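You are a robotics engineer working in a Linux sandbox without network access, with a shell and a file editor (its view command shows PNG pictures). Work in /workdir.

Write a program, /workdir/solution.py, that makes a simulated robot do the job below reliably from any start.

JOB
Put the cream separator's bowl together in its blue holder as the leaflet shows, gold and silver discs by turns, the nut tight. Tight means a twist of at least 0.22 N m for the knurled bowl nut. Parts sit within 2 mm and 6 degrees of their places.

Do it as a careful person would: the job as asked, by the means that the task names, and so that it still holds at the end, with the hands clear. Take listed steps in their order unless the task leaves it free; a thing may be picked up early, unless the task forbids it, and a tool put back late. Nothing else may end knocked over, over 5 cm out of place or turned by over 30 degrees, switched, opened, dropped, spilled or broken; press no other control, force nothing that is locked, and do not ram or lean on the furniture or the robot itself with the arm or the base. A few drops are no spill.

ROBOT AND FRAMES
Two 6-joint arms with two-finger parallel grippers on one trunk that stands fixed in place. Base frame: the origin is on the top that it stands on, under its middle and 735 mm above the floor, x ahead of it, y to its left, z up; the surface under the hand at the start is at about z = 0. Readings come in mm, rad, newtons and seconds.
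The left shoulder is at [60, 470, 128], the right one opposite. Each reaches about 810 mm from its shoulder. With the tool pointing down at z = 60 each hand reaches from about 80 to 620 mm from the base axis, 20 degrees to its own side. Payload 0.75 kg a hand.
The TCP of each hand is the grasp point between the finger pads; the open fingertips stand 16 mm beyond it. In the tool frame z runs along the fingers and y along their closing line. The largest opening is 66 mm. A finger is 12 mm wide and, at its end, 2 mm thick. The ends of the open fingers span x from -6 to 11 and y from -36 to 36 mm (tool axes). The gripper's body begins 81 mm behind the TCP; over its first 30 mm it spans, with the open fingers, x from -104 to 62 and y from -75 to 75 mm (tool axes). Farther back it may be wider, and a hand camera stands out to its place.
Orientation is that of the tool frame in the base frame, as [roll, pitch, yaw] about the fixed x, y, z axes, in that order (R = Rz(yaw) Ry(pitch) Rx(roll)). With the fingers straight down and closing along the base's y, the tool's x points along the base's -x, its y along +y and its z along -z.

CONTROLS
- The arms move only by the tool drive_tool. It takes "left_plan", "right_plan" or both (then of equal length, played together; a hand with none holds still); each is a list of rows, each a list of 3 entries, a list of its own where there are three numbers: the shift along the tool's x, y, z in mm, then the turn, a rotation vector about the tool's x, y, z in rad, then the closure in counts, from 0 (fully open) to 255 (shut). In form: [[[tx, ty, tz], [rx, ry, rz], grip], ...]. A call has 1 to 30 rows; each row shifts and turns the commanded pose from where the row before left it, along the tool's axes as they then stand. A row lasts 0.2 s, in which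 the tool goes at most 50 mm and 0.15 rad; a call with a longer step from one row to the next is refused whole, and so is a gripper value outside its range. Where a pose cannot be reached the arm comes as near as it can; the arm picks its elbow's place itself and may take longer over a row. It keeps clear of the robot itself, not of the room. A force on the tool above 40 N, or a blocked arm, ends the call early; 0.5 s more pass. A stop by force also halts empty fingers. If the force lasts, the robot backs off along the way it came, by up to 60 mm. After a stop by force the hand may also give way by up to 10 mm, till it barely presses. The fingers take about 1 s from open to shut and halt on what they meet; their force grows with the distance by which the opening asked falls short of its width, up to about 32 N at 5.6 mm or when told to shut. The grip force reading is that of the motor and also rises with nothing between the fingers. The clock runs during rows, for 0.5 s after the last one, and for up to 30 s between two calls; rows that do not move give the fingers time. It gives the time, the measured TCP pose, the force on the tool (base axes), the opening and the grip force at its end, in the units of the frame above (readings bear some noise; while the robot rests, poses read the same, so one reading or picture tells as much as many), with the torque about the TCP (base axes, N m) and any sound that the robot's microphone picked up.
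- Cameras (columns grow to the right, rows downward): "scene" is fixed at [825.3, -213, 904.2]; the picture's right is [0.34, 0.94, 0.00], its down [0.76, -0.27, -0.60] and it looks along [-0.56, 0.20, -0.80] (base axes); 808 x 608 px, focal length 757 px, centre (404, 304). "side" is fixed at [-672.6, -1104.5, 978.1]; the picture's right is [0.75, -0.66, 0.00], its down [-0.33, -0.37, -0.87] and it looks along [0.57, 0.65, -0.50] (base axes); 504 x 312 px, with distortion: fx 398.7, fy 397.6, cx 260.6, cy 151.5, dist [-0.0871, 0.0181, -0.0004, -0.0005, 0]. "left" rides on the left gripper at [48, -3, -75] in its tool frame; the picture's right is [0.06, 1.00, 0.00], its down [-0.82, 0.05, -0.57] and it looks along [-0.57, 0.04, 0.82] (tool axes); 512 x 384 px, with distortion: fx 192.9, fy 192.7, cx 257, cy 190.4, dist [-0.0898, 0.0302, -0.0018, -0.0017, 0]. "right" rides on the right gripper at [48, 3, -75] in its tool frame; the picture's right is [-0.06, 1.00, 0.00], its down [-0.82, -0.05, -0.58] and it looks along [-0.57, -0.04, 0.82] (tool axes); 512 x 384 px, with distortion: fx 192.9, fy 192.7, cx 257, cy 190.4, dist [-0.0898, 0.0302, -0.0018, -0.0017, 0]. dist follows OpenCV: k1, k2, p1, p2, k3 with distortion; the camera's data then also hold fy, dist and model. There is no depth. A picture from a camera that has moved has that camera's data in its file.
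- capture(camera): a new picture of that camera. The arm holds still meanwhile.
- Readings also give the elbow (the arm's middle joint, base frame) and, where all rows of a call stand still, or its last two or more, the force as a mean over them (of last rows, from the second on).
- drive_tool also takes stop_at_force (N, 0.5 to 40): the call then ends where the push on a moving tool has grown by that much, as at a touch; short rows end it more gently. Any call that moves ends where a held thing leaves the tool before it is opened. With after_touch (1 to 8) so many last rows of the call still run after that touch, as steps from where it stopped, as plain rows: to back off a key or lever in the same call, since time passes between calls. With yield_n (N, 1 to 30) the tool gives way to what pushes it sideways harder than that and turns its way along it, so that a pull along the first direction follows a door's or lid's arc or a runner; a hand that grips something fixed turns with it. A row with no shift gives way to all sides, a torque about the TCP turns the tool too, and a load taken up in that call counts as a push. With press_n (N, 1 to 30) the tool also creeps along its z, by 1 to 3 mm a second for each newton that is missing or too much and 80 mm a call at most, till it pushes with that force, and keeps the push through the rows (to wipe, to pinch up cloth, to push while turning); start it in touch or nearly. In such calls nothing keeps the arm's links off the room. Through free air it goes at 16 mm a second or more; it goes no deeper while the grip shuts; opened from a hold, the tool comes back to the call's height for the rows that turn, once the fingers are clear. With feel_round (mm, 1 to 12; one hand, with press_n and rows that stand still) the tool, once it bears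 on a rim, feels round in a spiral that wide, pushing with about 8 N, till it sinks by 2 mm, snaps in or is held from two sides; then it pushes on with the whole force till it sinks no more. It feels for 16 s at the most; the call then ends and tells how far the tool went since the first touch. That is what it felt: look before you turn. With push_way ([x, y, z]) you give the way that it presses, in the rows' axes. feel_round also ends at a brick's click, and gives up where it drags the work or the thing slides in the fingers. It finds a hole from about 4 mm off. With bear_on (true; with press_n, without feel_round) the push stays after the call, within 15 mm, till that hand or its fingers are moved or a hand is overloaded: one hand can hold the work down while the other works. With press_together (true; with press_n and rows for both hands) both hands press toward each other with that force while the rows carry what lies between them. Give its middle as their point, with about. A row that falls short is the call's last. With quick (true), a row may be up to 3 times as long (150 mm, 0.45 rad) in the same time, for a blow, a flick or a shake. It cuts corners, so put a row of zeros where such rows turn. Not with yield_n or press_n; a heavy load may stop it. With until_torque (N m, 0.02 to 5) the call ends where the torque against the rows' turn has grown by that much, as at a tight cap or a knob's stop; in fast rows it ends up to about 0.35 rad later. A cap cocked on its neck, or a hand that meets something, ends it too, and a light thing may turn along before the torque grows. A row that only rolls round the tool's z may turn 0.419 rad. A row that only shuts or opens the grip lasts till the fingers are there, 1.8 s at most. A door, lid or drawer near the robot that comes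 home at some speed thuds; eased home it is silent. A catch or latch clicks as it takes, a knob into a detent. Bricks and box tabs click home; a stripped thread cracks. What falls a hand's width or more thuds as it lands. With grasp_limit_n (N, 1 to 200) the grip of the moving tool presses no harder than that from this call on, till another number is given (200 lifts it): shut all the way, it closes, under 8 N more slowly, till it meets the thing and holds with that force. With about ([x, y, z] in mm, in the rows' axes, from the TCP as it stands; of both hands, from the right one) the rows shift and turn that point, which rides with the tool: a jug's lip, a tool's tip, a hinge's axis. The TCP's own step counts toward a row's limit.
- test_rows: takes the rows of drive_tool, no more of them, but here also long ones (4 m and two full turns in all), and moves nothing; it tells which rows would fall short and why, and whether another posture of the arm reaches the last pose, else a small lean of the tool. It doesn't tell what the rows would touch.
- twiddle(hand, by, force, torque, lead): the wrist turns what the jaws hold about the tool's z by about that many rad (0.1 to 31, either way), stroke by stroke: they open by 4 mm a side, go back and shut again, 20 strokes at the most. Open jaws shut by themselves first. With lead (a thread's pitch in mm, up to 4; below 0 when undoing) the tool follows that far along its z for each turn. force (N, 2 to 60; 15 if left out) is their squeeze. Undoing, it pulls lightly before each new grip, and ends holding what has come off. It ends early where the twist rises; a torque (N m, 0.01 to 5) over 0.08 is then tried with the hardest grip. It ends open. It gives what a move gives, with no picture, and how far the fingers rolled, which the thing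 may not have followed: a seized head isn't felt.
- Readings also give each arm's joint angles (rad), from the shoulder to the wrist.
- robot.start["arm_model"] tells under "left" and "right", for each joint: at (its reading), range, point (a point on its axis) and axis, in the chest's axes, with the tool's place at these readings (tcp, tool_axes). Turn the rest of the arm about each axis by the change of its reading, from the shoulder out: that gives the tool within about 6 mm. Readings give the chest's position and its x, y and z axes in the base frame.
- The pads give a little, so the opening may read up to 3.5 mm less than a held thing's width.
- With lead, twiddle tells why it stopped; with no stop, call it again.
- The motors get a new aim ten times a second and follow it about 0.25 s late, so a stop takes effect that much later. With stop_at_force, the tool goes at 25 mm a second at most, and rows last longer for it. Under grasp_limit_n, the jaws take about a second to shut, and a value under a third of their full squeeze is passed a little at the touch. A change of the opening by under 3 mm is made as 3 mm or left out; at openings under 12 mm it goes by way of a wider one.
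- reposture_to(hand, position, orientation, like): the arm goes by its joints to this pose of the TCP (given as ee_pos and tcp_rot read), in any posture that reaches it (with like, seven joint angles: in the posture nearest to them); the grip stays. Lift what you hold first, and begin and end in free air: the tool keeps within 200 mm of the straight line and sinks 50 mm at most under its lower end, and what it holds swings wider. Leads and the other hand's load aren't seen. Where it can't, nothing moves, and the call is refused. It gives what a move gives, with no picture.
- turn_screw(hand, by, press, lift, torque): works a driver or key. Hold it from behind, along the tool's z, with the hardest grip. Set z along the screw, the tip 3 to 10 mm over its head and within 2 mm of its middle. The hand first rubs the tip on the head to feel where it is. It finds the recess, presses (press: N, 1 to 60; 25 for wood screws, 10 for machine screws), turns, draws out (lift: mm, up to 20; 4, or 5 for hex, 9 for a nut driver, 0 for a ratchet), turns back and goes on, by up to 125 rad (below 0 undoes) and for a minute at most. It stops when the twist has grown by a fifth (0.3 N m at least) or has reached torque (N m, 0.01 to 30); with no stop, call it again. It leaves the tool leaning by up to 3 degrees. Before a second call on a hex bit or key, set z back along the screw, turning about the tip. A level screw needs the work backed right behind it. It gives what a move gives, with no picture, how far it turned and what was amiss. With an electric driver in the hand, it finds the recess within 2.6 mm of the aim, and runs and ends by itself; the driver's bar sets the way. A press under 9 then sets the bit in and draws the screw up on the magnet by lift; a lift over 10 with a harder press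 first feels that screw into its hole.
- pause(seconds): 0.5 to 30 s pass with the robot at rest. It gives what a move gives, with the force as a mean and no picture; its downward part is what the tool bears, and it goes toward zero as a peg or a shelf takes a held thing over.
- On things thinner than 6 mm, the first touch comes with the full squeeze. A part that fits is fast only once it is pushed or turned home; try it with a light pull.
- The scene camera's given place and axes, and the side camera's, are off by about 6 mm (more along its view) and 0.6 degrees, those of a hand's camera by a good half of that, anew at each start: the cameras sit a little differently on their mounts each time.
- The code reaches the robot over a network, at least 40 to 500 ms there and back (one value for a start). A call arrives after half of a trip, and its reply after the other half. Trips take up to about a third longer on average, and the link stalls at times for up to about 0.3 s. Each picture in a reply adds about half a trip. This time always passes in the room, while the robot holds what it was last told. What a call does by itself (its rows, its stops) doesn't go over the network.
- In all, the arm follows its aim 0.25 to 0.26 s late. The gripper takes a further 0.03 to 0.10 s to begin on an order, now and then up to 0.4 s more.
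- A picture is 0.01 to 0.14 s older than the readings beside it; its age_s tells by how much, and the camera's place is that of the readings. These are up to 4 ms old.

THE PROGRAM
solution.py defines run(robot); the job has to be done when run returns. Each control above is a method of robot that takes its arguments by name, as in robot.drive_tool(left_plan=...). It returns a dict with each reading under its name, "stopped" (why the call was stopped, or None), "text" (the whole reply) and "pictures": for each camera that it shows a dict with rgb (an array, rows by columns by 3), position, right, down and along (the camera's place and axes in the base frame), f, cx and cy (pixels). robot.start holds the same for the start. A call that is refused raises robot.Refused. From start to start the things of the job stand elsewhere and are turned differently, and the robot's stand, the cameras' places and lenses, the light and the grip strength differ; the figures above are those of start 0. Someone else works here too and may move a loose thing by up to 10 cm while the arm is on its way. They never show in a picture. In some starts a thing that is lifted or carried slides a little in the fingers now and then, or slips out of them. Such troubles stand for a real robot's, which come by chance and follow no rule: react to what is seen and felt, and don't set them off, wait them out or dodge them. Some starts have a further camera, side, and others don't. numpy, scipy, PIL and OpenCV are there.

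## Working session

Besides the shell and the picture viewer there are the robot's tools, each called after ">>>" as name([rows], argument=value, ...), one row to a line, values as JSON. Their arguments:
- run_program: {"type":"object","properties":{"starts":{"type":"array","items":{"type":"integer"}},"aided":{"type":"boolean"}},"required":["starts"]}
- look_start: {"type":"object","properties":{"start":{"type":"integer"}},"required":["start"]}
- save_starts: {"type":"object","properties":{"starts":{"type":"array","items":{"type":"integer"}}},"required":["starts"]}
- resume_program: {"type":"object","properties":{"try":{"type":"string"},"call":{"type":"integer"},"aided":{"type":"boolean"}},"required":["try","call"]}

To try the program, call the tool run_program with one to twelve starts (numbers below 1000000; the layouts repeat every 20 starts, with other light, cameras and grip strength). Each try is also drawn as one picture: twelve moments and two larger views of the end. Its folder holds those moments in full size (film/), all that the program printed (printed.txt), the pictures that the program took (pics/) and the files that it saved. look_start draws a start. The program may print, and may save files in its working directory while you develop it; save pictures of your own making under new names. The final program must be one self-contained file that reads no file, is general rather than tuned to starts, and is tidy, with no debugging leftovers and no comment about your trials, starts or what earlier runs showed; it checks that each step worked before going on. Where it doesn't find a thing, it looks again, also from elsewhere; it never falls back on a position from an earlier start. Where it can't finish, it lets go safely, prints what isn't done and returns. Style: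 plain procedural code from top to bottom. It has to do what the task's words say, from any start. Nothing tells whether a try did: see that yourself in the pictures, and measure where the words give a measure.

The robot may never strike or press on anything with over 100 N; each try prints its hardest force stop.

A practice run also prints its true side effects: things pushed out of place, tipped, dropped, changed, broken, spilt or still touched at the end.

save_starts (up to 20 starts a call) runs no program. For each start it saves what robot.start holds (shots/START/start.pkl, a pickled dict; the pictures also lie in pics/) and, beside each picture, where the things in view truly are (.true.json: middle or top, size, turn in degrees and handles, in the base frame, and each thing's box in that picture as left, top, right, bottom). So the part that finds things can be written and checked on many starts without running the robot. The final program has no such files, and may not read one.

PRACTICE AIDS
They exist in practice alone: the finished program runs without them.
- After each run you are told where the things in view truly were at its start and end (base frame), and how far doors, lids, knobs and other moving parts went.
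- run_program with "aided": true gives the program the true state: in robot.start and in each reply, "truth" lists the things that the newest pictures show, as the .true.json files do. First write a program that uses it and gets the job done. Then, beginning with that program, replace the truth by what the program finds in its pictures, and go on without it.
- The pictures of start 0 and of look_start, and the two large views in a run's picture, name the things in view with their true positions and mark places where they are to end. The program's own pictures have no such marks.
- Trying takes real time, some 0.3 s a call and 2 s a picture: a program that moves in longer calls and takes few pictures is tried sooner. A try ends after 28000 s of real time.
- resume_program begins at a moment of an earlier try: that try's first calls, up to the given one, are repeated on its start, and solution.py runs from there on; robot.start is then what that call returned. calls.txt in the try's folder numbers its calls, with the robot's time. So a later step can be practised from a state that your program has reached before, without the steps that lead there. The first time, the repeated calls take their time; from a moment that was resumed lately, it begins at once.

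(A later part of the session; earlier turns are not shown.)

```bash
cd /workdir; cat dev/parts/d_look.py dev/parts/e_find.py
```

```text
# ---------------------------------------------------------------- looking

def view_of(arm, shot):
    """A hand camera's picture, with the camera where the arm's calibration puts it."""
    tool = given_camera(shot) @ inv(arm["mount"])
    arm["mount_errors"].append(twist_of(inv(arm["read"]) @ tool))
    arm["q"] = inverse(arm, tool, arm["q"])
    outlines = [project(shot, carry(inv(arm["lens"]), finger_points(FINGER_OUTLINE, arm["width"], side)))
                for side in (-1, 1)]
    return prepare(shot, camera_at(arm, arm["q"], arm["errors"]), outlines)


def take_bearing(cell, arm, pic):
    """Corrects the picture's pose, and the arm's calibration, by the board and the holder in it."""
    if arm["held"]:
        arm["held"]["frame"] = pic["pose"] @ inv(arm["lens"]) @ arm["held"]["in hand"]
    found = find_camera(arm, pic, things_in(cell))
    arm["shift"] = np.eye(4)
    if found:
        pic["pose"] = found[0]
        if not arm["held"] and len(arm["sights"]) < 24:
            arm["sights"].append((arm["q"], found[0], found[1]))
            calibrate(arm)
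        arm["shift"] = pic["pose"] @ inv(camera_at(arm, arm["q"], arm["errors"]))
    return found is not None


def capture(cell, arm):
    return cell["robot"].capture(camera=arm["name"])["pictures"][arm["name"]]


def look(cell, arm):
    pic = view_of(arm, capture(cell, arm))
    take_bearing(cell, arm, pic)
    return dict(pic, q=arm["q"])


def blue_patches(shot):
    """The middles of blue patches that may be the holder, in the base frame, the largest first."""
    red, green, blue = np.moveaxis(cv2.GaussianBlur(shot["rgb"].astype(np.float32), (0, 0), 1.5) + 10, 2, 0)
    count, labels = cv2.connectedComponents(((blue > 1.3 * red) & (blue > 1.1 * green)).astype(np.uint8))
    patches = []
    for label in np.flatnonzero(np.bincount(labels.ravel(), minlength=count)[1:] > 300) + 1:
        points = on_plane(dict(shot, pose=given_camera(shot)), np.argwhere(labels == label)[:, ::-1], 25.0)
        middle, size, _ = cv2.minAreaRect(points[:, :2].astype(np.float32))
        if 50 < min(size) and max(size) < 220 and norm(middle) < 520:
            patches.append((size[0] * size[1], middle))
    return [np.r_[middle, 0] for _, middle in sorted(patches, reverse=True)]


def find_holder(cell, arm):
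    """Ties the arm to the working frame. Gives False if the holder is not in view."""
    shot = capture(cell, arm)
    for middle in blue_patches(shot):
        arm["stand"] = pose(-middle)
        if take_bearing(cell, arm, view_of(arm, shot)):
            return True
    arm["stand"] = np.eye(4)
    return False


def get_bearings(cell, arm):
    """Finds the fingers and the holder in the arm's camera."""
    locate_fingers(arm, [cell["robot"].start["pictures"][arm["name"]]])
    first, side = hand_at(arm), np.sign(arm["point"][1, 1])
    for back, roll in [(0, 0), (50, 0.5), (-40, 0.9), (20, -0.4)]:
        move(cell, arm, pose(first[:3, 3] - [back, 0, 0], hand_axes(-side * roll, 0.0)), 40.0)
        if find_holder(cell, arm):
            return
    raise Trouble(f"the holder was not found by the {arm['name']} camera")


def study_holder(cell, arm):
    """Looks at the holder from several sides, which calibrates the arm where it matters most."""
    heading, pics = heading_to(arm, np.zeros(3)), []
    for back, height, roll, tilt in [(60, 200, 0.0, 0.25), (50, 165, 0.7, 0.3), (110, 165, -0.1, 0.55),
                                     (40, 165, -0.7, 0.3)]:
        place = turn(heading * UP) @ [-back, 0, height]
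        travel(cell, arm, within_reach(arm, pose(place, hand_axes(heading + roll, tilt))))
        pics.append(look(cell, arm))
    return pics


def survey(cell, arm, places):
    """Pictures of the arm's side of the board from these places: x, distance from the middle, heading."""
    side, pics = np.sign(arm["point"][1, 1]), []
    for x, y, heading in places:
        travel(cell, arm, within_reach(arm, pose([x, side * y, 210], hand_axes(-side * heading, 0.0))))
        pics.append(look(cell, arm))
    return pics


# ---------------------------------------------------------------- finding parts

def fit_part(pics, kind, guess, things, shift, lean, reaches=(4, 3, 2, 2, 1.5, 1.5)):
    """Fits a part that is expected within about this shift and lean of the guess."""
    middle = pose(carry(guess, height_of(kind) / 2 * UP))
    spread = np.r_[np.ones(3) * shift, np.ones(3) * lean]

    def placed(u):
        return middle @ twist(u * spread) @ inv(middle) @ guess

    def edges_seen(frame, eye):
        return unhidden(part_edges(kind, frame, eye), frame, eye, things)

    u, _, support, count = fit(pics, edges_seen, placed, np.zeros(6), reaches)
    return placed(u), support if count > 30 else 0.0


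def colour_of(pics, kind, frame, things):
    """How red and how yellow a part's upper face is, against the grey of the board."""
    (r0, z0), (r1, z1) = (PROFILES[kind][k] for k in FACES[kind])
    face = np.vstack([circle(r0 + t * (r1 - r0), z0 + t * (z1 - z0)) for t in (0.35, 0.65)])
    board = np.c_[grid(span(140, 20), span(430, 20)) + BOARD_MIDDLE, np.full(15 * 43, BOARD_TOP)]
    tints = []
    for pic in pics:
        eye, logs = pic["pose"][:3, 3], []
        for points in (carry(frame, unhidden(face, frame, eye, things + [(kind, frame)])[:, :3]), board):
            pixels, _, clear = in_picture(pic, carry(inv(pic["pose"]), points), UP)
            if clear.sum() > 8:
                logs.append(np.log(sample(pic["rgb"], pixels[clear]) + 10.0))
        if len(logs) == 2:
            tints.append(np.median(-np.diff(logs[0]), axis=0) - np.median(-np.diff(logs[1]), axis=0))
    if not tints:
        return None
    red, yellow = np.median(tints, axis=0)
    return red, yellow


def name_of(pics, kind, frame, things):
    """What a part of this shape is called, by its colour; None if no part has that colour."""
    colour = colour_of(pics, kind, frame, things)
    if colour is None:
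        return None
    red, yellow = colour
    shade = "blue" if red < -0.2 else "red" if red > 0.25 + yellow / 2 else "gold" if yellow > 0.3 else "silver"
    return NAMES.get((kind, shade))


def in_the_open(places, things):
    """Which places lie on or beside the board, but not in the holder or in one of the things."""
    free = np.all(np.abs(places[:, :2] - BOARD_MIDDLE) < BOARD_HALF + 130, axis=1)
    free &= np.any(np.abs(places[:, :2]) > HOLDER_BLOCKS[-1][:2], axis=1)
    free &= (places[:, 0] < LEAFLET_FOOT - 15) | (np.abs(places[:, 1]) > LEAFLET_HALF - 50)
    for kind, frame in things:
        free &= norm(places[:, :2] - frame[:2, 3], axis=1) > radius_of(kind)
    return free


def likely_places(pic, kind, marks, things):
    """Where one picture may show these circles of an upright part: the match and the part's place."""
    edges = np.vstack([circle(*PROFILES[kind][k])[::2] for k in marks])
    pixels, top = 2 * np.argwhere(pic["clear"][::2, ::2])[:, ::-1], edges[:, 2].max()
    places = np.vstack([on_plane(pic, pixels, height + top) - top * UP
                        for height in STANDING_HEIGHTS.get(kind, (BOARD_TOP,))])
    places = places[in_the_open(places, things) & (norm(places - pic["pose"][:3, 3], axis=1) < 440)]
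    if not len(places):
        return []
    totals, counts = scan(pic, edges, shifted(np.eye(4), places), 1.0)
    scores, best = totals / np.maximum(counts, 0.8 * len(edges)), []
    while len(best) < (9 if kind == "disc" else 4) and scores.max() > 0.3:
        best.append((scores.max(), places[scores.argmax()], top))
        scores[norm(places[:, :2] - best[-1][1][:2], axis=1) < 20] = -1
    return best


def best_views(pics, point):
    showing = [pic for pic in pics if in_picture(pic, carry(inv(pic["pose"]), point[None]), UP)[2][0]]
    return sorted(showing, key=lambda pic: norm(pic["pose"][:3, 3] - point))[:3]


def likely_lean(pics, kind, place, pivot):
    """The pose of a part that stands here and may lean about a point at this height on its axis."""
    middle = pose(place + pivot * UP)
    leans = grid(span(0.36, 0.06), span(0.36, 0.06), [0.0])
    leans = np.array([middle @ pose(np.zeros(3), turn(lean)) @ pose(-pivot * UP) for lean in leans])
    frames = np.vstack([pose(drop * UP) @ leans for drop in (0, -4, -9)])
    scores = sum(scan(pic, part_edges(kind, pose(place), pic["pose"][:3, 3]), frames, 1.5)[0] for pic in pics)
    return frames[np.argmax(scores)]


def search(pics, kind, things):
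    """The parts of this shape that the pictures show besides the things, the clearest first."""
    places = [found for pic in pics for marks in MARKS[kind] for found in likely_places(pic, kind, marks, things)]
    tried, fits = [], []
    for _, place, pivot in sorted(places, key=lambda found: -found[0]):
        views = best_views(pics, place + pivot * UP)
        if views and all(norm(place + pivot * UP - other) > 4 for other in tried):
            tried.append(place + pivot * UP)
            guesses = [pose(place), likely_lean(views, kind, place, pivot)]
            frame, support = max((fit_part(views, kind, guess, things, 5.0, 0.06) for guess in guesses),
                                 key=lambda result: result[1])
            name = name_of(views, kind, frame, things)
            support -= 0.12 / len(views) + 0.2 * lean_of(frame)
            if name and support > 0.5 and lean_of(frame) < 0.45 and -6 < frame[2, 3] < 35:
                fits.append({"name": name, "kind": kind, "frame": frame, "support": support, "seated": False})
    parts = []
    for part in sorted(fits, key=lambda part: -part["support"]):
        if all(norm(part["frame"][:2, 3] - other["frame"][:2, 3]) > 35 for other in parts):
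            parts.append(part)
    return parts


def take_stock(cell, pics, kind):
    """Adds what the pictures show of this shape to the list of parts, up to the number that the bowl has."""
    missing = [name for name, _ in STEPS if KINDS[name] == kind]
    for part in cell["parts"]:
        if part["name"] in missing:
            missing.remove(part["name"])
    for part in search(pics, kind, things_in(cell)) if missing else []:
        if part["name"] in missing:
            missing.remove(part["name"])
            cell["parts"].append(part)


def upright(frame):
    return pose(frame[:3, 3], turn_between(frame[:3, 2], UP) @ frame[:3, :3])


def plainest(fits):
    """The first of these fits that is about as good as the best."""
    best = max(support for _, support in fits)
    return next(result for result in fits if result[1] > best - 0.04)


def measure(cell, part, pics, shift):
    """Measures a standing part anew. Gives False if it is not there."""
    kind, things = part["kind"], things_in(cell, part)
    reaches = (8, 6, 4, 3, 2, 1.5, 1.5) if shift > 2 else (3, 2, 1.5, 1.5)
    loose = fit_part(pics, kind, part["frame"], things, shift, 0.08, reaches)
    fits = [fit_part(pics, kind, upright(start), things, shift, 0.001, reaches) for start in (part["frame"], loose[0])]
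    frame, support = plainest(fits + [loose])
    if support < 0.55:
        return False
    part["frame"] = frame
    return True
```

```bash
cd /workdir; cat dev/parts/f_grip.py dev/parts/g_fit.py dev/parts/z_dev.py
```

```text
# ---------------------------------------------------------------- keeping track of parts

def other_arm(cell, arm):
    return next(other for other in cell["arms"] if other is not arm)


def loose_parts(cell, name):
    return [part for part in cell["parts"] if part["name"] == name and not part["seated"]]


def forget(cell, part, why):
    """Notes that a part has gone from where it was, and gives the trouble to be raised."""
    cell["parts"] = [other for other in cell["parts"] if other is not part]
    cell["lost"].append(part)
    return Trouble(f"the {part['name']} {why}")


def look_round(cell, place):
    """Pictures of the surroundings of a place, from several sides."""
    arm = min(cell["arms"], key=lambda arm: norm(shoulder_of(arm)[:2] - place[:2]))
    rest(cell, other_arm(cell, arm))
    pics = []
    for roll, back in [(0.0, 90), (0.8, 30), (0.0, -30), (-0.8, 30)]:
        heading = heading_to(arm, place) + roll
        x, y, _ = place - turn(heading * UP) @ [back, 0, 0]
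        travel(cell, arm, within_reach(arm, pose([np.clip(x, -150, 130), y, 200], hand_axes(heading, 0.0))))
        pics.append(look(cell, arm))
    return pics


def seek(cell, name):
    """The nearest loose part of this name. Looks for parts that have gone, and farther afield if need be."""
    while cell["lost"]:
        part = cell["lost"].pop()
        take_stock(cell, look_round(cell, part["frame"][:3, 3]), part["kind"])
    for places in SURVEYS:
        for arm in cell["arms"]:
            if not loose_parts(cell, name):
                rest(cell, other_arm(cell, arm))
                take_stock(cell, survey(cell, arm, places), KINDS[name])
    if not loose_parts(cell, name):
        raise Trouble(f"no {name} was found")
    return min(loose_parts(cell, name), key=lambda part: norm(part["frame"][:2, 3]))


# ---------------------------------------------------------------- choosing a grip

def grip_pose(kind, frame, heading, tilt):
    height, _, pad_x, pad_z, _ = GRIPS[kind]
    if frame[2, 3] < BOARD_TOP + 5:
        height = max(height, FINGERTIP - pad_z - 1)
    axes = turn_between(UP, frame[:3, 2]) @ hand_axes(heading, tilt)
    return pose(carry(frame, height * UP) - axes @ [pad_x, 0, pad_z], axes)


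def hover_height(kind):
    return max(45.0, height_of(kind) - GRIPS[kind][0] + 30)


def strain(arm, hands):
    """A cost for how nearly these poses stretch the arm out; infinite if one is out of reach."""
    postures = [posture_for(arm, hand) for hand in hands]
    if any(q is None for q in postures):
        return np.inf
    return max(3 * max(0, 1.0 - q[2]) ** 2 + 3 * max(0, 0.5 - abs(q[4])) for q in postures)


def seat_strain(arm, kind, tilt):
    top = pose((SOCKET_TOP - FOOT_HEIGHT + ENTRIES[kind][0] + 40) * UP)
    rolls = (-0.8, 0.8) if kind == "spindle" else (0.0,)
    return strain(arm, [grip_pose(kind, top, heading_to(arm, np.zeros(3)) + roll, tilt) for roll in rolls])


def best_grip(cell, part, choices):
    """The best way to take a part, from choices of (cost, arm, tilt): the arm, the heading and the tilt."""
    kind, frame, points = part["kind"], part["frame"], obstacles(cell, part)
    on_rails = kind == "ring" and frame[2, 3] > BOARD_TOP + 5
    headings = [np.pi / 2, -np.pi / 2] if on_rails else np.arange(-16, 16) * np.pi / 16
    ways = [(cost + 0.1 * abs(wrapped(heading - heading_to(arm, frame[:3, 3]))), arm, heading, tilt)
            for cost, arm, tilt in choices if cost < np.inf for heading in headings]
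    least, best = np.inf, None
    for cost, arm, heading, tilt in sorted(ways, key=lambda way: way[0]):
        if cost < least:
            hand = grip_pose(kind, frame, heading, tilt)
            hands = [pose(share * hover_height(kind) * frame[:3, 2]) @ hand for share in (0, 0.5, 1)]
            cost += strain(arm, hands[::2])
        if cost < least:
            room = min(room_for(hand, FULL_OPENING, points) for hand in hands)
            cost += 0.1 * max(0, 12 - room) if room > 2 else np.inf
        if cost < least:
            least, best = cost, (arm, heading, tilt)
    return best


def plan_grip(cell, part):
    """A grip with which the same arm can also set the part on."""
    tilts = [0.0] if part["kind"] == "nut" else np.arange(0, 0.65, 0.08)
    return best_grip(cell, part, [(tilt + seat_strain(arm, part["kind"], tilt), arm, tilt)
                                  for arm in cell["arms"] for tilt in tilts])


# ---------------------------------------------------------------- taking parts

def fit_in_hand(pic, hand, part, width, things):
    """Fits the held part, which may have slid or swung between the pads. The ring is squashed by them."""
    kind = part["kind"]
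    squash = np.diag([1, (width + PAD_GIVE) / (2 * radius_of(kind)) if kind == "ring" else 1, 1, 1])
    guess = hand @ part["in hand"] @ squash
    fits = [fit_part([pic], kind, guess, things, 0.4, 0.008, (3, 2, 1.5, 1.5)),
            fit_part([pic], kind, guess, things, 3.0, 0.1, (8, 6, 4, 3, 2, 1.5, 1.5))]
    if plainest(fits)[1] < 0.7:
        pads = hand @ pose([GRIPS[kind][2], 0, GRIPS[kind][3]])
        for swing in span(1.2, 0.2):
            swung = pads @ pose(np.zeros(3), turn([0, swing, 0])) @ inv(pads) @ guess
            frames = shifted(swung, grid(span(10, 1.5), [0.0], span(18, 1.5)) @ hand[:3, :3].T)
            totals, _ = scan(pic, part_edges(kind, swung, pic["pose"][:3, 3]), frames, 1.5)
            frame, support = fit_part([pic], kind, frames[totals.argmax()], things, 2.0, 0.1)
            fits.append((frame, support - 0.08))
    frame, support = plainest(fits)
    return frame @ inv(squash), support


def check_hold(cell, arm):
    """Looks, and measures how the held part sits in the hand."""
    part, pic = arm["held"], look(cell, arm)
    hand = pic["pose"] @ inv(arm["lens"])
    frame, support = fit_in_hand(pic, hand, part, arm["width"], things_in(cell, part))
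    change = twist_of(inv(hand) @ frame @ inv(part["in hand"]))
    if support < 0.75 or norm(change[:3]) > 1: note("hold", part["name"], support, change, arm["width"])
    if support > 0.5:
        part["frame"], part["in hand"] = frame, inv(hand) @ frame


def pick_up(cell, part, arm, heading, tilt):
    kind = part["kind"]
    height, _, _, _, squeeze = GRIPS[kind]

    def over(distance):
        return pose(distance * part["frame"][:3, 2]) @ grip_pose(kind, part["frame"], heading, tilt)

    rest(cell, other_arm(cell, arm))
    travel(cell, arm, over(hover_height(kind)))
    pics = [look(cell, arm)]
    if not measure(cell, part, pics, 5.0):
        raise forget(cell, part, "is not where it was")
    move(cell, arm, over(hover_height(kind) - 22), 8.0)
    pics.append(look(cell, arm))
    if not measure(cell, part, pics, 1.5):
        raise forget(cell, part, "is not where it was")
    note("pick", part["name"], arm["name"], heading, tilt, part["frame"][:3, 3], lean_of(part["frame"]))
    sink(cell, arm, lambda: over(0)[:3, 3] - hand_at(arm)[:3, 3], part["frame"][:3, 2], 4.0)
    if norm(over(0)[:3, 3] - hand_at(arm)[:3, 3]) > 5:
        raise forget(cell, part, "could not be reached")
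    note("  at", over(0)[:3, 3] - hand_at(arm)[:3, 3])
    open_to(cell, arm, 0.0, grasp_limit_n=squeeze)
    facing = turn_between(UP, part["frame"][:3, 2]) @ turn(heading * UP)
    in_hand = inv(hand_at(arm)) @ pose(part["frame"][:3, 3], facing)
    part["in hand"] = pose([0, -carry(in_hand, height * UP)[1], 0]) @ in_hand
    arm["held"] = part
    move(cell, arm, pose(25 * part["frame"][:3, 2]) @ hand_at(arm), 5.0)
    check_hold(cell, arm)


def hand_for(part, frame, heading, pitch=1e-6):
    """The hand's pose that holds the part at this frame, turned about its axis by steps of pitch to the heading."""
    swing = wrapped(heading - heading_of(frame @ inv(part["in hand"])))
    return frame @ pose(np.zeros(3), turn((swing - wrapped(swing, pitch)) * UP)) @ inv(part["in hand"])


def way_to(arm, frame):
    """How far the mouth of the held part's bore is from where this frame has it."""
    mouth = MOUTHS.get(arm["held"]["kind"], 0.0) * UP
    return carry(frame, mouth) - carry(hand_at(arm) @ arm["held"]["in hand"], mouth)


def let_go(cell, arm):
    part = arm["held"]
    part["frame"] = hand_at(arm) @ part["in hand"]
    arm["held"] = None
    open_to(cell, arm, FULL_OPENING)
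    move(cell, arm, raised(hand_at(arm), 25), 6.0)


def put_down(cell, arm):
    """Stands the held part on a free spot of the board, if it can where both arms reach."""
    part, points = arm["held"], obstacles(cell, arm["held"])
    middle = np.array([-100, (shoulder_of(arm)[1] + shoulder_of(other_arm(cell, arm))[1]) / 2, BOARD_TOP])
    radius = radius_of(part["kind"])
    for spot in sorted(middle + grid(np.arange(0, 200, 20.0), span(360, 20), [0.0]), key=lambda s: norm(s - middle)):
        hand = hand_for(part, pose(spot), heading_to(arm, spot))
        if (norm(points[:, :2] - spot[:2], axis=1).min() > radius + 18 and np.any(np.abs(spot[:2]) > HOLDER_BLOCKS[0][:2])
                and room_for(hand, FULL_OPENING, points) > 8 and strain(arm, [hand, raised(hand, 30)]) < np.inf):
            travel(cell, arm, raised(hand, 30))
            check_hold(cell, arm)
            sink(cell, arm, lambda: way_to(arm, pose(spot)), UP, 4.0, 2.0)
            let_go(cell, arm)
            return
    raise Trouble(f"there is no room to put the {part['name']} down")


def fetch(cell, name):
    """Takes a part up, and gives the arm that holds it. A part that this arm cannot reach is passed to it."""
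    for _ in range(3):
        part = seek(cell, name)
        grip = plan_grip(cell, part)
        if grip:
            pick_up(cell, part, *grip)
            return grip[0]
        grip = best_grip(cell, part, [(tilt, arm, tilt) for arm in cell["arms"] for tilt in np.arange(0, 0.65, 0.08)])
        if not grip:
            break
        pick_up(cell, part, *grip)
        put_down(cell, grip[0])
    raise forget(cell, part, "is out of reach")


# ---------------------------------------------------------------- the spindle's square foot

def foot_edges(frame, eye):
    corners = FOOT_HALF * np.array([[1, 1, 0], [-1, 1, 0], [-1, -1, 0], [1, -1, 0]])
    outlines = [(FOOT_HALF - FOOT_CHAMFER, 0.0), (FOOT_HALF, FOOT_CHAMFER), (FOOT_HALF, FOOT_HEIGHT)]
    edges = np.vstack([line(corner + FOOT_CHAMFER * UP, corner + FOOT_HEIGHT * UP, 1.0) for corner in corners]
                      + [rectangle(half, half, height, 1.5) for half, height in outlines])
    points, eye = edges[:, :3] - (FOOT_CHAMFER + 0.05) * UP, carry(inv(frame), eye) - FOOT_CHAMFER * UP
    return edges[~block_hides((FOOT_HALF, FOOT_HALF, FOOT_HEIGHT), points, eye)]


def show_part(cell, arm, roll):
    """Holds the part up, its underside leaning toward the other hand, and gives that hand's picture of it."""
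    part, other = arm["held"], other_arm(cell, arm)
    place = np.array([-70, (shoulder_of(arm)[1] + shoulder_of(other)[1]) / 2, 205])
    heading = heading_to(other, place)
    frame = pose(place, turn(turn(heading * UP) @ [0, 0.55, 0]))
    travel(cell, arm, within_reach(arm, hand_for(part, frame, heading_to(arm, place) + roll)))
    check_hold(cell, arm)
    axes = hand_axes(heading, 0.68)
    eye = part["frame"][:3, 3] - turn(heading * UP) @ [145, 0, 25]
    travel(cell, other, pose(eye - axes @ other["lens"][:3, 3], axes))
    pic = look(cell, other)
    move(cell, other, pose(turn(heading * UP) @ [-70, 0, 0]) @ hand_at(other))
    return pic


def foot_turn(pic, guess):
    """How the spindle's foot is turned in this picture, and how well the picture bears that out."""
    frame, _ = fit_part([pic], "spindle", guess, [], 3.0, 0.01, (8, 6, 4, 3, 2, 1.5, 1.5))
    turns, spread = span(np.pi / 4, 0.02), np.array([0.8, 0.8, 0.8, 0.005, 0.005, 0.1])
    frames = [frame @ pose(np.zeros(3), turn(angle * UP)) for angle in turns]
    best = np.argmax([scan(pic, foot_edges(one, pic["pose"][:3, 3]), one[None], 0.5)[0][0] for one in frames])
    u, _, support, _ = fit([pic], foot_edges, lambda v: frames[best] @ twist(v * spread), np.zeros(6), (3, 2, 1.5, 1))
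    return turns[best] + u[5] * spread[5], support


def find_foot(cell, arm):
    """Finds how the held spindle's square foot is turned, from two views that agree."""
    part, found = arm["held"], []
    for roll in (-0.3, 0.3, 0.0, 0.6, -0.6):
        angle, support = foot_turn(show_part(cell, arm, roll), part["frame"])
        note("foot", angle, support)
        if support > 0.4:
            miss = min([wrapped(other - angle, np.pi / 2) for other in found], key=abs, default=np.inf)
            if abs(miss) < 0.06:
                part["in hand"] = part["in hand"] @ pose(np.zeros(3), turn((angle + miss / 2) * UP))
                return
            found.append(angle)
    raise Trouble("the spindle's foot could not be made out")


# ---------------------------------------------------------------- setting parts on

def set_on(cell, arm, seat):
    """Lowers the held part along the bowl's axis to its seat."""
    part, axis = arm["held"], cell["axis"]
    near, entry = ENTRIES[part["kind"]]
    heading, pitch = heading_to(arm, axis[:3, 3]), 1e-6
    if part["kind"] == "spindle":
        find_foot(cell, arm)
        pitch = np.pi / 2
    elif part["name"] not in cell.setdefault("shown", ["ring", "silver disc"]): cell["shown"].append(part["name"]); keep(part["name"], (show_part(cell, arm, 0.), part["frame"]))

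    def down_to(height, stride, slack):
        through = sink(cell, arm, lambda: way_to(arm, raised(axis, height)), UP, stride, slack)
        note("  down", height, through, way_to(arm, raised(axis, height)), lean_of(hand_at(arm) @ part["in hand"]))
        return through

    rest(cell, other_arm(cell, arm))
    travel(cell, arm, within_reach(arm, hand_for(part, raised(axis, near + 40), heading, pitch)))
    check_hold(cell, arm)
    move(cell, arm, hand_for(part, raised(axis, near + 22), heading, pitch), 6.0)
    check_hold(cell, arm)
    down_to(entry + 9, 6.0, 0.3)
    check_hold(cell, arm)
    down_to(entry + 1, 2.0, 0.2)
    if part["kind"] == "ring": down_to(26,2.0,0.2);check_hold(cell,arm);return
    if not down_to(max(seat, entry - 8), 3.0, 0.5) and way_to(arm, raised(axis, entry))[2] < 3:
        raise Trouble(f"the {part['name']} did not go on")
    down_to(seat - 6, 5.0, 0.8)
    check_hold(cell, arm)


def check_seat(cell, arm, part, seat):
    pics = [look(cell, arm)]
    found = measure(cell, part, pics, 3.0)
    note("seated", found, part["frame"][:3, 3] - cell["axis"][:3, 3], lean_of(part["frame"])); truth(cell)
    part["seated"] = True
    if part["kind"] == "spindle":
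        cell["axis"] = pose(np.r_[part["frame"][:2, 3] / 2, cell["axis"][2, 3]])


def add_part(cell, name, seat):
    """One step of the leaflet, tried again where something goes amiss."""
    for _ in range(6):
        try:
            arm = next((arm for arm in cell["arms"] if arm["held"]), None) or fetch(cell, name)
            part = arm["held"]
            set_on(cell, arm, seat)
            let_go(cell, arm)
            check_seat(cell, arm, part, seat)
            return
        except Trouble as trouble:
            print(f"Trying again: {trouble}.")
        for arm in cell["arms"]:
            if arm["grip"] and not arm["held"]:
                open_to(cell, arm, FULL_OPENING)
    raise Trouble(f"the {name} could not be set on")


def get_ready(cell):
    """Calibrates both arms and finds the parts."""
    for arm in cell["arms"]:
        get_bearings(cell, arm)
    sides = []
    for arm in cell["arms"]:
        rest(cell, other_arm(cell, arm))
        pics = study_holder(cell, arm) + survey(cell, arm, SURVEYS[0])
        sides.append([dict(pic, pose=camera_at(arm, pic["q"], arm["errors"])) for pic in pics])
    for kind in MARKS:
        for pics in sides if "disc" in kind else sides[::-1]:
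            take_stock(cell, pics, kind)
    note([(p['name'],p['frame'][:3,3].round().tolist(),round(float(p['support']),2)) for p in cell['parts'] if p['support']<.8], len(cell["parts"]))


def note(*a):
    print(*[np.round(x, 3) if isinstance(x, (float, np.ndarray)) else x for x in a])


def keep(name, what):
    import pickle
    pickle.dump(what, open(name + ".pkl", "wb"))


def truth(cell):
    robot=cell['robot']
    if not robot.log[0][2].get('truth'): return
    H=cell.setdefault('H',np.array(([t['centre'] for t in robot.log[0][2]['truth'] if 'holder' in t['name']] or [[0,0,0]])[0])*[1,1,0])
    T=[l[2]['truth'] for l in robot.log if l[2].get('truth')][-1]
    T=sorted([t for t in T if 'separ' not in t['name'] and norm((np.array(t['centre'])-H)[:2])<60],key=lambda t:t['foot_top_z'][0])
    print('   TRUE #%d'%(len(robot.log)-1),' '.join('%s(%d,%d) %d-%d t%d'%(t['name'].split()[-2][:3]+t['name'].split()[-1][:3],*(np.array(t['centre'])-H)[:2],*t['foot_top_z'],t['tilt']) for t in T))
```

```bash
cd /workdir; cat dev/wrap.py dev/full.py dev/o.sh dev/pv.py dev/build.sh; cat dev/an2.py
```

```text
"""Development wrapper: records every call, silences stdout."""
import sys,pickle,time,traceback,copy
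sys.path.insert(0,'/workdir/dev')
import numpy as np
np.set_printoptions(precision=2,suppress=True,linewidth=200)
def strip(r):
    r=dict(r)
    if r.get('pictures'): r['pictures']={c:{k:v for k,v in p.items() if k!='rgb'} for c,p in r['pictures'].items()}
    return r
class Rec:
    def __init__(s,robot): s._r=robot;s.start=robot.start;s.Refused=robot.Refused;s.log=[('start',{},strip(robot.start))]
    def __getattr__(s,name):
        f=getattr(s._r,name)
        def call(**kw):
            try: r=f(**kw)
            except s.Refused as e: s.log.append((name,kw,{'refused':str(e)}));print('REFUSED',e);raise
            s.log.append((name,kw,strip(r)))
            if r.get('stopped'):print('#%d STOPPED'%(len(s.log)-1),r['stopped'])
            if name!='capture':
                for line in r['text'].split('\n'):
                    if 'sound' in line.lower() or 'heard' in line.lower():print('#%d'%(len(s.log)-1),line)
            return r
        return call
def main(robot,body):
    out=sys.stdout;sys.stdout=open('out.txt','w',buffering=1);rec=Rec(robot);t=time.process_time();msg=None
    try: msg=body(rec)
    except Exception: traceback.print_exc(file=sys.stdout);msg='EXC '+traceback.format_exc().split('\n')[-2]
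    pickle.dump(rec.log,open('log.pkl','wb'));sys.stdout.close();sys.stdout=out
    print(msg,'calls',len(rec.log),'cpu %.0f'%(time.process_time()-t))
import sys; sys.path.insert(0,'/workdir/dev')
import wrap,pickle
from core import *
def body(robot):
    cell={'robot':robot,'parts':[],'lost':[],'axis':pose((SOCKET_TOP-FOOT_HEIGHT)*UP),'arms':[make_arm(robot.start,n) for n in('left','right')]}
    get_ready(cell)
    for k,(name,seat) in enumerate(STEPS):
        keep('cell%d'%k,({a:b for a,b in cell.items() if a!='robot'},len(robot.log)-1))
        print('=====',k,name,'#',len(robot.log)-1)
        if name=='nut':break
        add_part(cell,name,seat)
    return 'ok'
def run(robot): wrap.main(robot,body)
#!/bin/sh
# compact view of out.txt: sink steps joined on one line
python3 - "$@" <<'P'
import sys,re
L=open('/workdir/runs/%s/out.txt'%sys.argv[1]).read().split('\n');steps=len(sys.argv)>2 and sys.argv[2]=='s';buf=[]
for l in L:
    l=re.sub(r' +',' ',l).replace('[ ','[').replace(' ]',']');l=re.sub(r'(\.\d\d)\d+',r'\1',l)
    if l.startswith(' . '):
        v=[float(x) for x in re.findall(r'-?[\d.]+',l[3:])];buf.append('%.1f,%.1f,%.0f'%tuple(v[:3]));continue
    if buf and steps: print('    ',' '.join(buf))
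    buf=[]
    print(l[:400])
P
import sys,pickle; sys.path.insert(0,'/workdir/dev')
from core import *
from PIL import Image
np.set_printoptions(precision=2,suppress=True,linewidth=200)
NAMES={'spindle':'bowl spindle','ring':'sealing ring','distributor':'milk distributor','hood':'bowl hood','nut':'knurled bowl nut','top disc':'necked top disc'}
def show(ims,cols=2,out='/workdir/dev/v.png'):
    h=max(i.shape[0] for i in ims);w=max(i.shape[1] for i in ims);rows=(len(ims)+cols-1)//cols
    W=np.zeros((rows*h,cols*w,3),np.uint8)
    for k,i in enumerate(ims): W[(k//cols)*h:(k//cols)*h+i.shape[0],(k%cols)*w:(k%cols)*w+i.shape[1]]=i
    Image.fromarray(W).save(out)
def side_view(pic,base,half=40,z0=-5,z1=115,res=5,lines=True):
    # image on the vertical plane through the axis, facing the camera
    eye=pic['pose'][:3,3];d=eye-base;d[2]=0;d/=norm(d);r=np.cross(UP,d)
    u=np.arange(-half,half,1/res);z=np.arange(z1,z0,-1/res)
    P=base+u[None,:,None]*r+z[:,None,None]*UP
    uv=project(pic,carry(inv(pic['pose']),P)).astype(np.float32)
    im=cv2.remap(pic['rgb'],uv[...,0],uv[...,1],cv2.INTER_CUBIC)
    if lines:
        for zz in range(0,int(z1),10):
            for uu in range(-40,41,10): cv2.circle(im,(int((uu+half)*res),int((z1-zz)*res)),1,(255,0,0),-1)
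    return im
def crop(pic,centre,size,n=400,edges=None,cols=None):
    c=carry(inv(pic['pose']),np.array(centre,float));px=project(pic,c);h=size*pic['f']/norm(c)*(norm(c)/c[2])**.7
    s=n/(2*h);M=np.array([[s,0,n/2-s*px[0]],[0,s,n/2-s*px[1]]])
    im=cv2.warpAffine(pic['rgb'],M,(n,n),flags=cv2.INTER_CUBIC)
    if edges is not None:
        for k,e in enumerate(edges):
            p,_,ok=in_picture(pic,*np.hsplit(carry_edges(inv(pic['pose']),e),2))
            for q in p[ok]: cv2.circle(im,tuple(np.round(M@np.r_[q,1]).astype(int)),1,[(255,0,0),(0,255,0),(0,255,255),(255,0,255)][k%4],-1)
    return im
def base_of(st,H,kind):
    t=[t for t in st['truth'] if t['name']==NAMES[kind]][0]
    return np.r_[t['centre'][:2],t['foot_top_z'][0]]-H
cat /workdir/dev/parts/[a-z]_*.py > /workdir/dev/core.py
import sys,pickle; sys.path.insert(0,'/workdir/dev')
from core import *
np.set_printoptions(precision=1,suppress=True,linewidth=200)
def trace(run,name):
    L=pickle.load(open(f'/workdir/runs/{run}/log.pkl','rb'))
    arm=make_arm(L[0][2],name);cmd=forward(arm,arm['q'])[0];qa=arm['q'].copy();out=[]
    for i,(m,k,r) in enumerate(L):
        if m=='drive_tool' and name+'_plan' in k:
            q0=arm['q'].copy();qa0=qa.copy();rot=0
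            for t,w,g in k[name+'_plan']:
                cmd=cmd@pose(t,turn(w));rot+=norm(w);q=inverse(arm,cmd,qa);qa=qa if q is None else q
            take_readings(arm,r);out.append((i,rot,qa-qa0,arm['q']-q0,qa-arm['q'],arm['q'].copy(),r['time_s'],r[name+'_ft_force']))
    return arm,out
if __name__=='__main__':
    arm,out=trace(sys.argv[1],sys.argv[2])
    for i,rot,da,dq,lag,q,t,f in out:
        if int(sys.argv[3])<=i<=int(sys.argv[4]): print(i,'R' if rot else 't',1000*da[:5],1000*dq[:5],'lag',1000*lag,f)
```

```bash
cd /workdir; sh dev/o.sh 016_start0 | grep -v shake | head -150; ls runs/016_start0 runs/016_start0/film
```

```text
[('hood', [-74.0, -406.0, 9.0], 0.72)] 14
===== 0 spindle # 42
pick spindle right 0.58 0.24 [129.33 -161.83 8.64] 0.0
 at [0.11 -0.47 -0.12]
foot 0.56 0.82
foot 0.54 0.86
 down 20 True [-0.74 1.04 0.06] 0.00
 down 12 True [-0.1 -1.2 -0.42] 0.00
 down 3 True [0.34 0.32 1.58] 0.00
 down -6.0 False [-1.25 -1.83 -5.55] 0.02
seated True [-0.26 -0.15 -0.35] 0.0
 TRUE #95 bowspi(0,0) 28-137 t0
===== 1 ring # 95
pick ring right 1.57 0.24 [80.03 -275.3 18.95] 0.0
 at [0.32 -0.43 0.51]
hold ring 0.82 [-0.93 -0.23 3.21 0.01 -0.06 -0.01] 28.9
hold ring 0.73 [-0.04 -0.01 0.14 -0. 0. -0.] 28.9
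 down 39 True [-0.65 -0.71 0.41] 0.02
hold ring 0.82 [0.38 0.03 -1.49 -0.01 0.03 0.01] 59.4
 down 31 True [-0.12 0.64 0.99] 0.01
 down 26 True [-0.45 -0.02 -0.4] 0.01
seated True [0.42 -0.81 19.38] 0.0
 TRUE #139 bowspi(0,0) 28-137 t0 searin(-1,-1) 47-52 t0
===== 2 distributor # 139
pick distributor right 0.19 0.32 [18.19 -405.99 8.96] 0.0
 at [-0.66 -0.14 0.43]
 down 118 True [-0.41 -1.1 -0.31] 0.01
 down 110 True [0.05 -0.12 0.23] 0.00
 down 101 True [0.49 -0.1 0.33] 0.00
 down 19.0 False [-0.75 -2.13 -5.49] 0.02
seated True [-0.75 -0.22 24.55] 0.0
 TRUE #196 bowspi(0,0) 28-137 t0 searin(-1,0) 47-52 t0 mildis(-1,0) 53-113 t0
===== 3 gold disc # 196
pick gold disc left -0.58 0.16 [95.03 170.33 26.] 0.0
 at [0.58 -1.71 0.8]
 down 85.5 True [0.31 -0.55 0.32] 0.00
 down 77.5 True [0.91 0.36 -0.24] 0.01
 down 68.5 True [-1.18 0.54 -0.51] 0.02
 down 22.0 False [-1.6 1.17 -7.17] 0.04
hold gold disc 0.91 [-0.6 0.01 -1.14 -0. 0.04 0.] 49.0
seated True [0.73 -0.1 30.34] 0.0
 TRUE #253 bowspi(0,0) 28-137 t0 searin(0,-1) 47-52 t0 mildis(0,-1) 53-113 t0 pipdis(0,0) 58-70 t0
===== 4 silver disc # 253
pick silver disc left -0.78 0.16 [5.04 170.19 25.83] 0.0
 at [-0.68 -0.77 0.34]
hold silver disc 0.95 [-1.52 -0.02 -0.68 -0. -0. 0.] 47.6
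 down 85.5 True [-0.44 0.35 -0.18] 0.01
 down 77.5 True [-0.18 -1.01 1.22] 0.01
 down 68.5 True [-0.57 -0.03 -0.13] 0.02
 down 25.0 False [-1.85 2.42 -37.16] 0.07
hold silver disc 0.80 [2.72 -0.02 -2.07 -0.01 -0.25 -0.] 47.6
seated False [1.73 -2.99 64.24] 0.31
 TRUE #300 bowspi(0,0) 28-137 t0 searin(-1,-1) 47-52 t0 mildis(-1,0) 53-113 t0 pipdis(0,1) 58-70 t0 pladis(0,1) 63-75 t0
===== 5 gold disc # 300
pick gold disc left -0.58 0.16 [4.93 255.34 25.41] 0.0
 at [0.18 -0.09 -0.37]
 down 85.5 True [1.02 -0.1 1.88] 0.00
 down 77.5 True [-0.46 -0.56 -0.7] 0.00
 down 68.5 True [-0.43 -0.78 2.08] 0.00
 down 28.0 False [-0.84 1.8 -11.66] 0.02
hold gold disc 0.0 [-0.22 -0.01 -0.05 0. 0. -0.] 49.1
seated True [-0.72 0.5 39.57] 0.0
 TRUE #347 bowspi(0,0) 28-137 t0 searin(-1,-1) 47-52 t0 mildis(-1,0) 53-113 t0 pipdis(0,1) 58-70 t0 pladis(-1,0) 63-75 t0 pipdis(-1,1) 67-79 t0
===== 6 silver disc # 347
pick silver disc left -0.98 0.16 [-85.16 170.26 26.27] 0.0
 at [-0.53 -0.1 0.]
hold silver disc 0.92 [-0.98 0. -0.37 -0. -0. 0.] 49.0
 down 85.5 True [0.07 0.56 -0.08] 0.00
 down 77.5 True [0.14 0.13 -0.09] 0.00
 down 68.5 True [0.64 -0.72 0.61] 0.00
 down 31.0 False [-1.74 1.47 -11.28] 0.03
hold silver disc 0.0 [0.19 0.07 -0.01 -0. 0. 0.] 49.0
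seated True [0.01 0.17 43.96] 0.0
 TRUE #395 bowspi(0,-1) 28-137 t0 searin(0,-1) 47-52 t0 mildis(0,-1) 53-113 t0 pipdis(0,0) 58-70 t0 pladis(0,-1) 63-75 t0 pipdis(0,-1) 67-79 t0 pladis(0,0) 72-84 t0
===== 7 gold disc # 395
pick gold disc left -0.39 0.08 [94.86 255.4 25.82] 0.0
 at [-1.1 0.36 -0.02]
 down 85.5 True [-0.51 -0.22 1.24] 0.00
 down 77.5 True [0.1 -1.11 -0.5] 0.00
 down 68.5 True [0.47 -0.24 -0.12] 0.00
 down 34.0 False [-0.62 1.85 -14.4] 0.02
hold gold disc 0.69 [16.43 0.98 16.47 -0.02 -0.45 -0.] 48.8
seated True [-4.61 4.72 33.54] 0.0
 TRUE #437 bowspi(0,-1) 28-137 t0 searin(0,-1) 47-52 t0 mildis(0,-1) 53-113 t0 pipdis(0,0) 58-70 t0 pladis(0,-1) 63-75 t0 pipdis(0,-1) 67-79 t0 pladis(-1,0) 72-84 t0 pipdis(-1,-1) 76-88 t0
===== 8 silver disc # 437
pick silver disc left -0.78 0.16 [-85.26 255.41 26.16] 0.0
 at [-0.03 -0.52 0.91]
 down 85.5 True [-0.46 -0.96 0.64] 0.00
 down 77.5 True [0.44 -0.34 1.29] 0.00
 down 68.5 True [0.54 0.02 0.47] 0.00
 down 37.0 False [-0.72 2.08 -18.03] 0.02
hold silver disc 0.0 [-0.11 0.01 -0.01 -0. -0. 0.] 47.7
seated False [0.54 -2.37 54.84] 0.03
 TRUE #481 bowspi(0,-1) 28-137 t0 searin(0,-1) 47-52 t0 mildis(0,-1) 53-113 t0 pipdis(0,-1) 58-70 t0 pladis(0,-2) 62-74 t0 pipdis(0,-2) 67-79 t0 pladis(0,-1) 71-83 t0 pipdis(0,-1) 76-88 t0 pladis(0,-2) 80-92 t0
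===== 9 gold disc # 481
pick gold disc left -0.58 0.16 [-85.09 340.01 25.18] 0.0
 at [-0.29 0.22 0.24]
 down 85.5 True [-0.1 -0.1 1.87] 0.00
 down 77.5 True [0.09 -0.25 -0.09] 0.00
 down 68.5 True [-0.23 -0.71 -0.7] 0.00
 down 40.0 False [-1.99 2.29 -14.41] 0.02
hold gold disc 0.0 [-0.04 0.03 -0.02 -0. 0. 0.] 49.0
seated True [0.37 -0.48 57.28] 0.0
 TRUE #527 bowspi(0,-1) 28-137 t0 searin(0,-1) 47-52 t0 mildis(0,-1) 53-113 t0 pipdis(1,-1) 58-70 t0 pladis(0,-2) 62-74 t0 pipdis(0,-2) 67-79 t0 pladis(0,-1) 71-83 t0 pipdis(0,-1) 76-88 t0 pladis(0,-2) 80-92 t0 pipdis(0,-1) 85-97 t0
===== 10 silver disc # 527
pick silver disc left -0.39 0.16 [4.86 340.13 26.37] 0.0
 at [0.11 0.25 0.76]
 down 85.5 True [-0.53 -0.03 1.96] 0.00
 down 77.5 True [-0.39 -0.3 1.5] 0.00
 down 68.5 True [-0.1 -0.45 0.36] 0.00
 down 43.0 False [-1.04 1.48 -18.84] 0.03
seated True [-0.06 -0.04 61.53] 0.0
 TRUE #571 bowspi(0,-1) 28-137 t0 searin(0,-1) 47-52 t0 mildis(0,0) 53-113 t0 pipdis(0,0) 58-70 t0 pladis(0,-1) 62-74 t0 pipdis(0,-1) 67-79 t0 pladis(0,0) 71-83 t0 pipdis(-1,-1) 76-88 t0 pladis(0,-1) 80-92 t0 pipdis(-1,0) 85-97 t0 pladis(0,0) 89-101 t0
===== 11 top disc # 571
pick top disc left -0.19 0.16 [94.73 340.22 26.39] 0.0
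 at [-0.52 0.29 -0.31]
 down 85.5 True [-0.6 -0.51 0.54] 0.00
 down 77.5 True [-0.58 -0.37 -0.06] 0.00
 down 68.5 True [0.27 -0.24 0.33] 0.00
 down 46.0 False [-0.83 1.7 -20.54] 0.03
seated True [-0.62 -0.05 66.4] 0.0
 TRUE #617 bowspi(0,-1) 28-137 t0 searin(0,-1) 47-52 t0 mildis(0,-1) 53-113 t0 pipdis(0,0) 58-70 t0 pladis(0,-2) 62-74 t0 pipdis(0,-2) 67-79 t0 pladis(0,-1) 71-83 t0 pipdis(0,-1) 76-88 t0 pladis(0,-2) 80-92 t0 pipdis(-1,-1) 85-97 t0 pladis(0,0) 89-101 t0 topdis(-1,-1) 94-120 t0
===== 12 hood # 617
pick hood right 0.39 0.32 [-74.24 -405.09 9.35] 0.0
 at [0.75 -0.06 -0.03]
 down 49 True [2.23 -0.63 0.15] 0.01
 down 41 True [-0.29 0.46 1.68] 0.01
 down 32 True [0.62 0.45 0.07] 0.00
 down 18.0 False [-0.47 -1.34 -6.16] 0.02
seated True [-0.72 -0.64 23.8] 0.0
 TRUE #668 bowspi(0,0) 28-137 t0 searin(0,-1) 47-52 t0 bowhoo(-1,-1) 52-127 t0 mildis(0,0) 53-113 t0 pipdis(0,0) 58-70 t0 pladis(0,-1) 62-74 t0 pipdis(0,-1) 67-79 t0 pladis(0,0) 71-83 t0 pipdis(0,-1) 76-88 t0 pladis(-1,-1) 80-92 t0 pipdis(-1,0) 85-97 t0 pladis(-1,0) 89-101 t0 topdis(-1,0) 94-120 t0
===== 13 nut # 668

runs/016_start0:
calls.txt
cell0.pkl
cell1.pkl
cell10.pkl
cell11.pkl
cell12.pkl
cell13.pkl
cell2.pkl
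cell3.pkl
cell4.pkl
cell5.pkl
cell6.pkl
cell7.pkl
cell8.pkl
cell9.pkl
distributor.pkl
film
film.png
gold disc.pkl
hood.pkl
log.pkl
out.txt
pics
printed.txt
solution.py
top disc.pkl

runs/016_start0/film:
00_0s.png
01_37s.png
02_90s.png
03_127s.png
04_178s.png
05_250s.png
06_309s.png
07_429s.png
08_590s.png
09_767s.png
10_851s.png
11_984s.png
```

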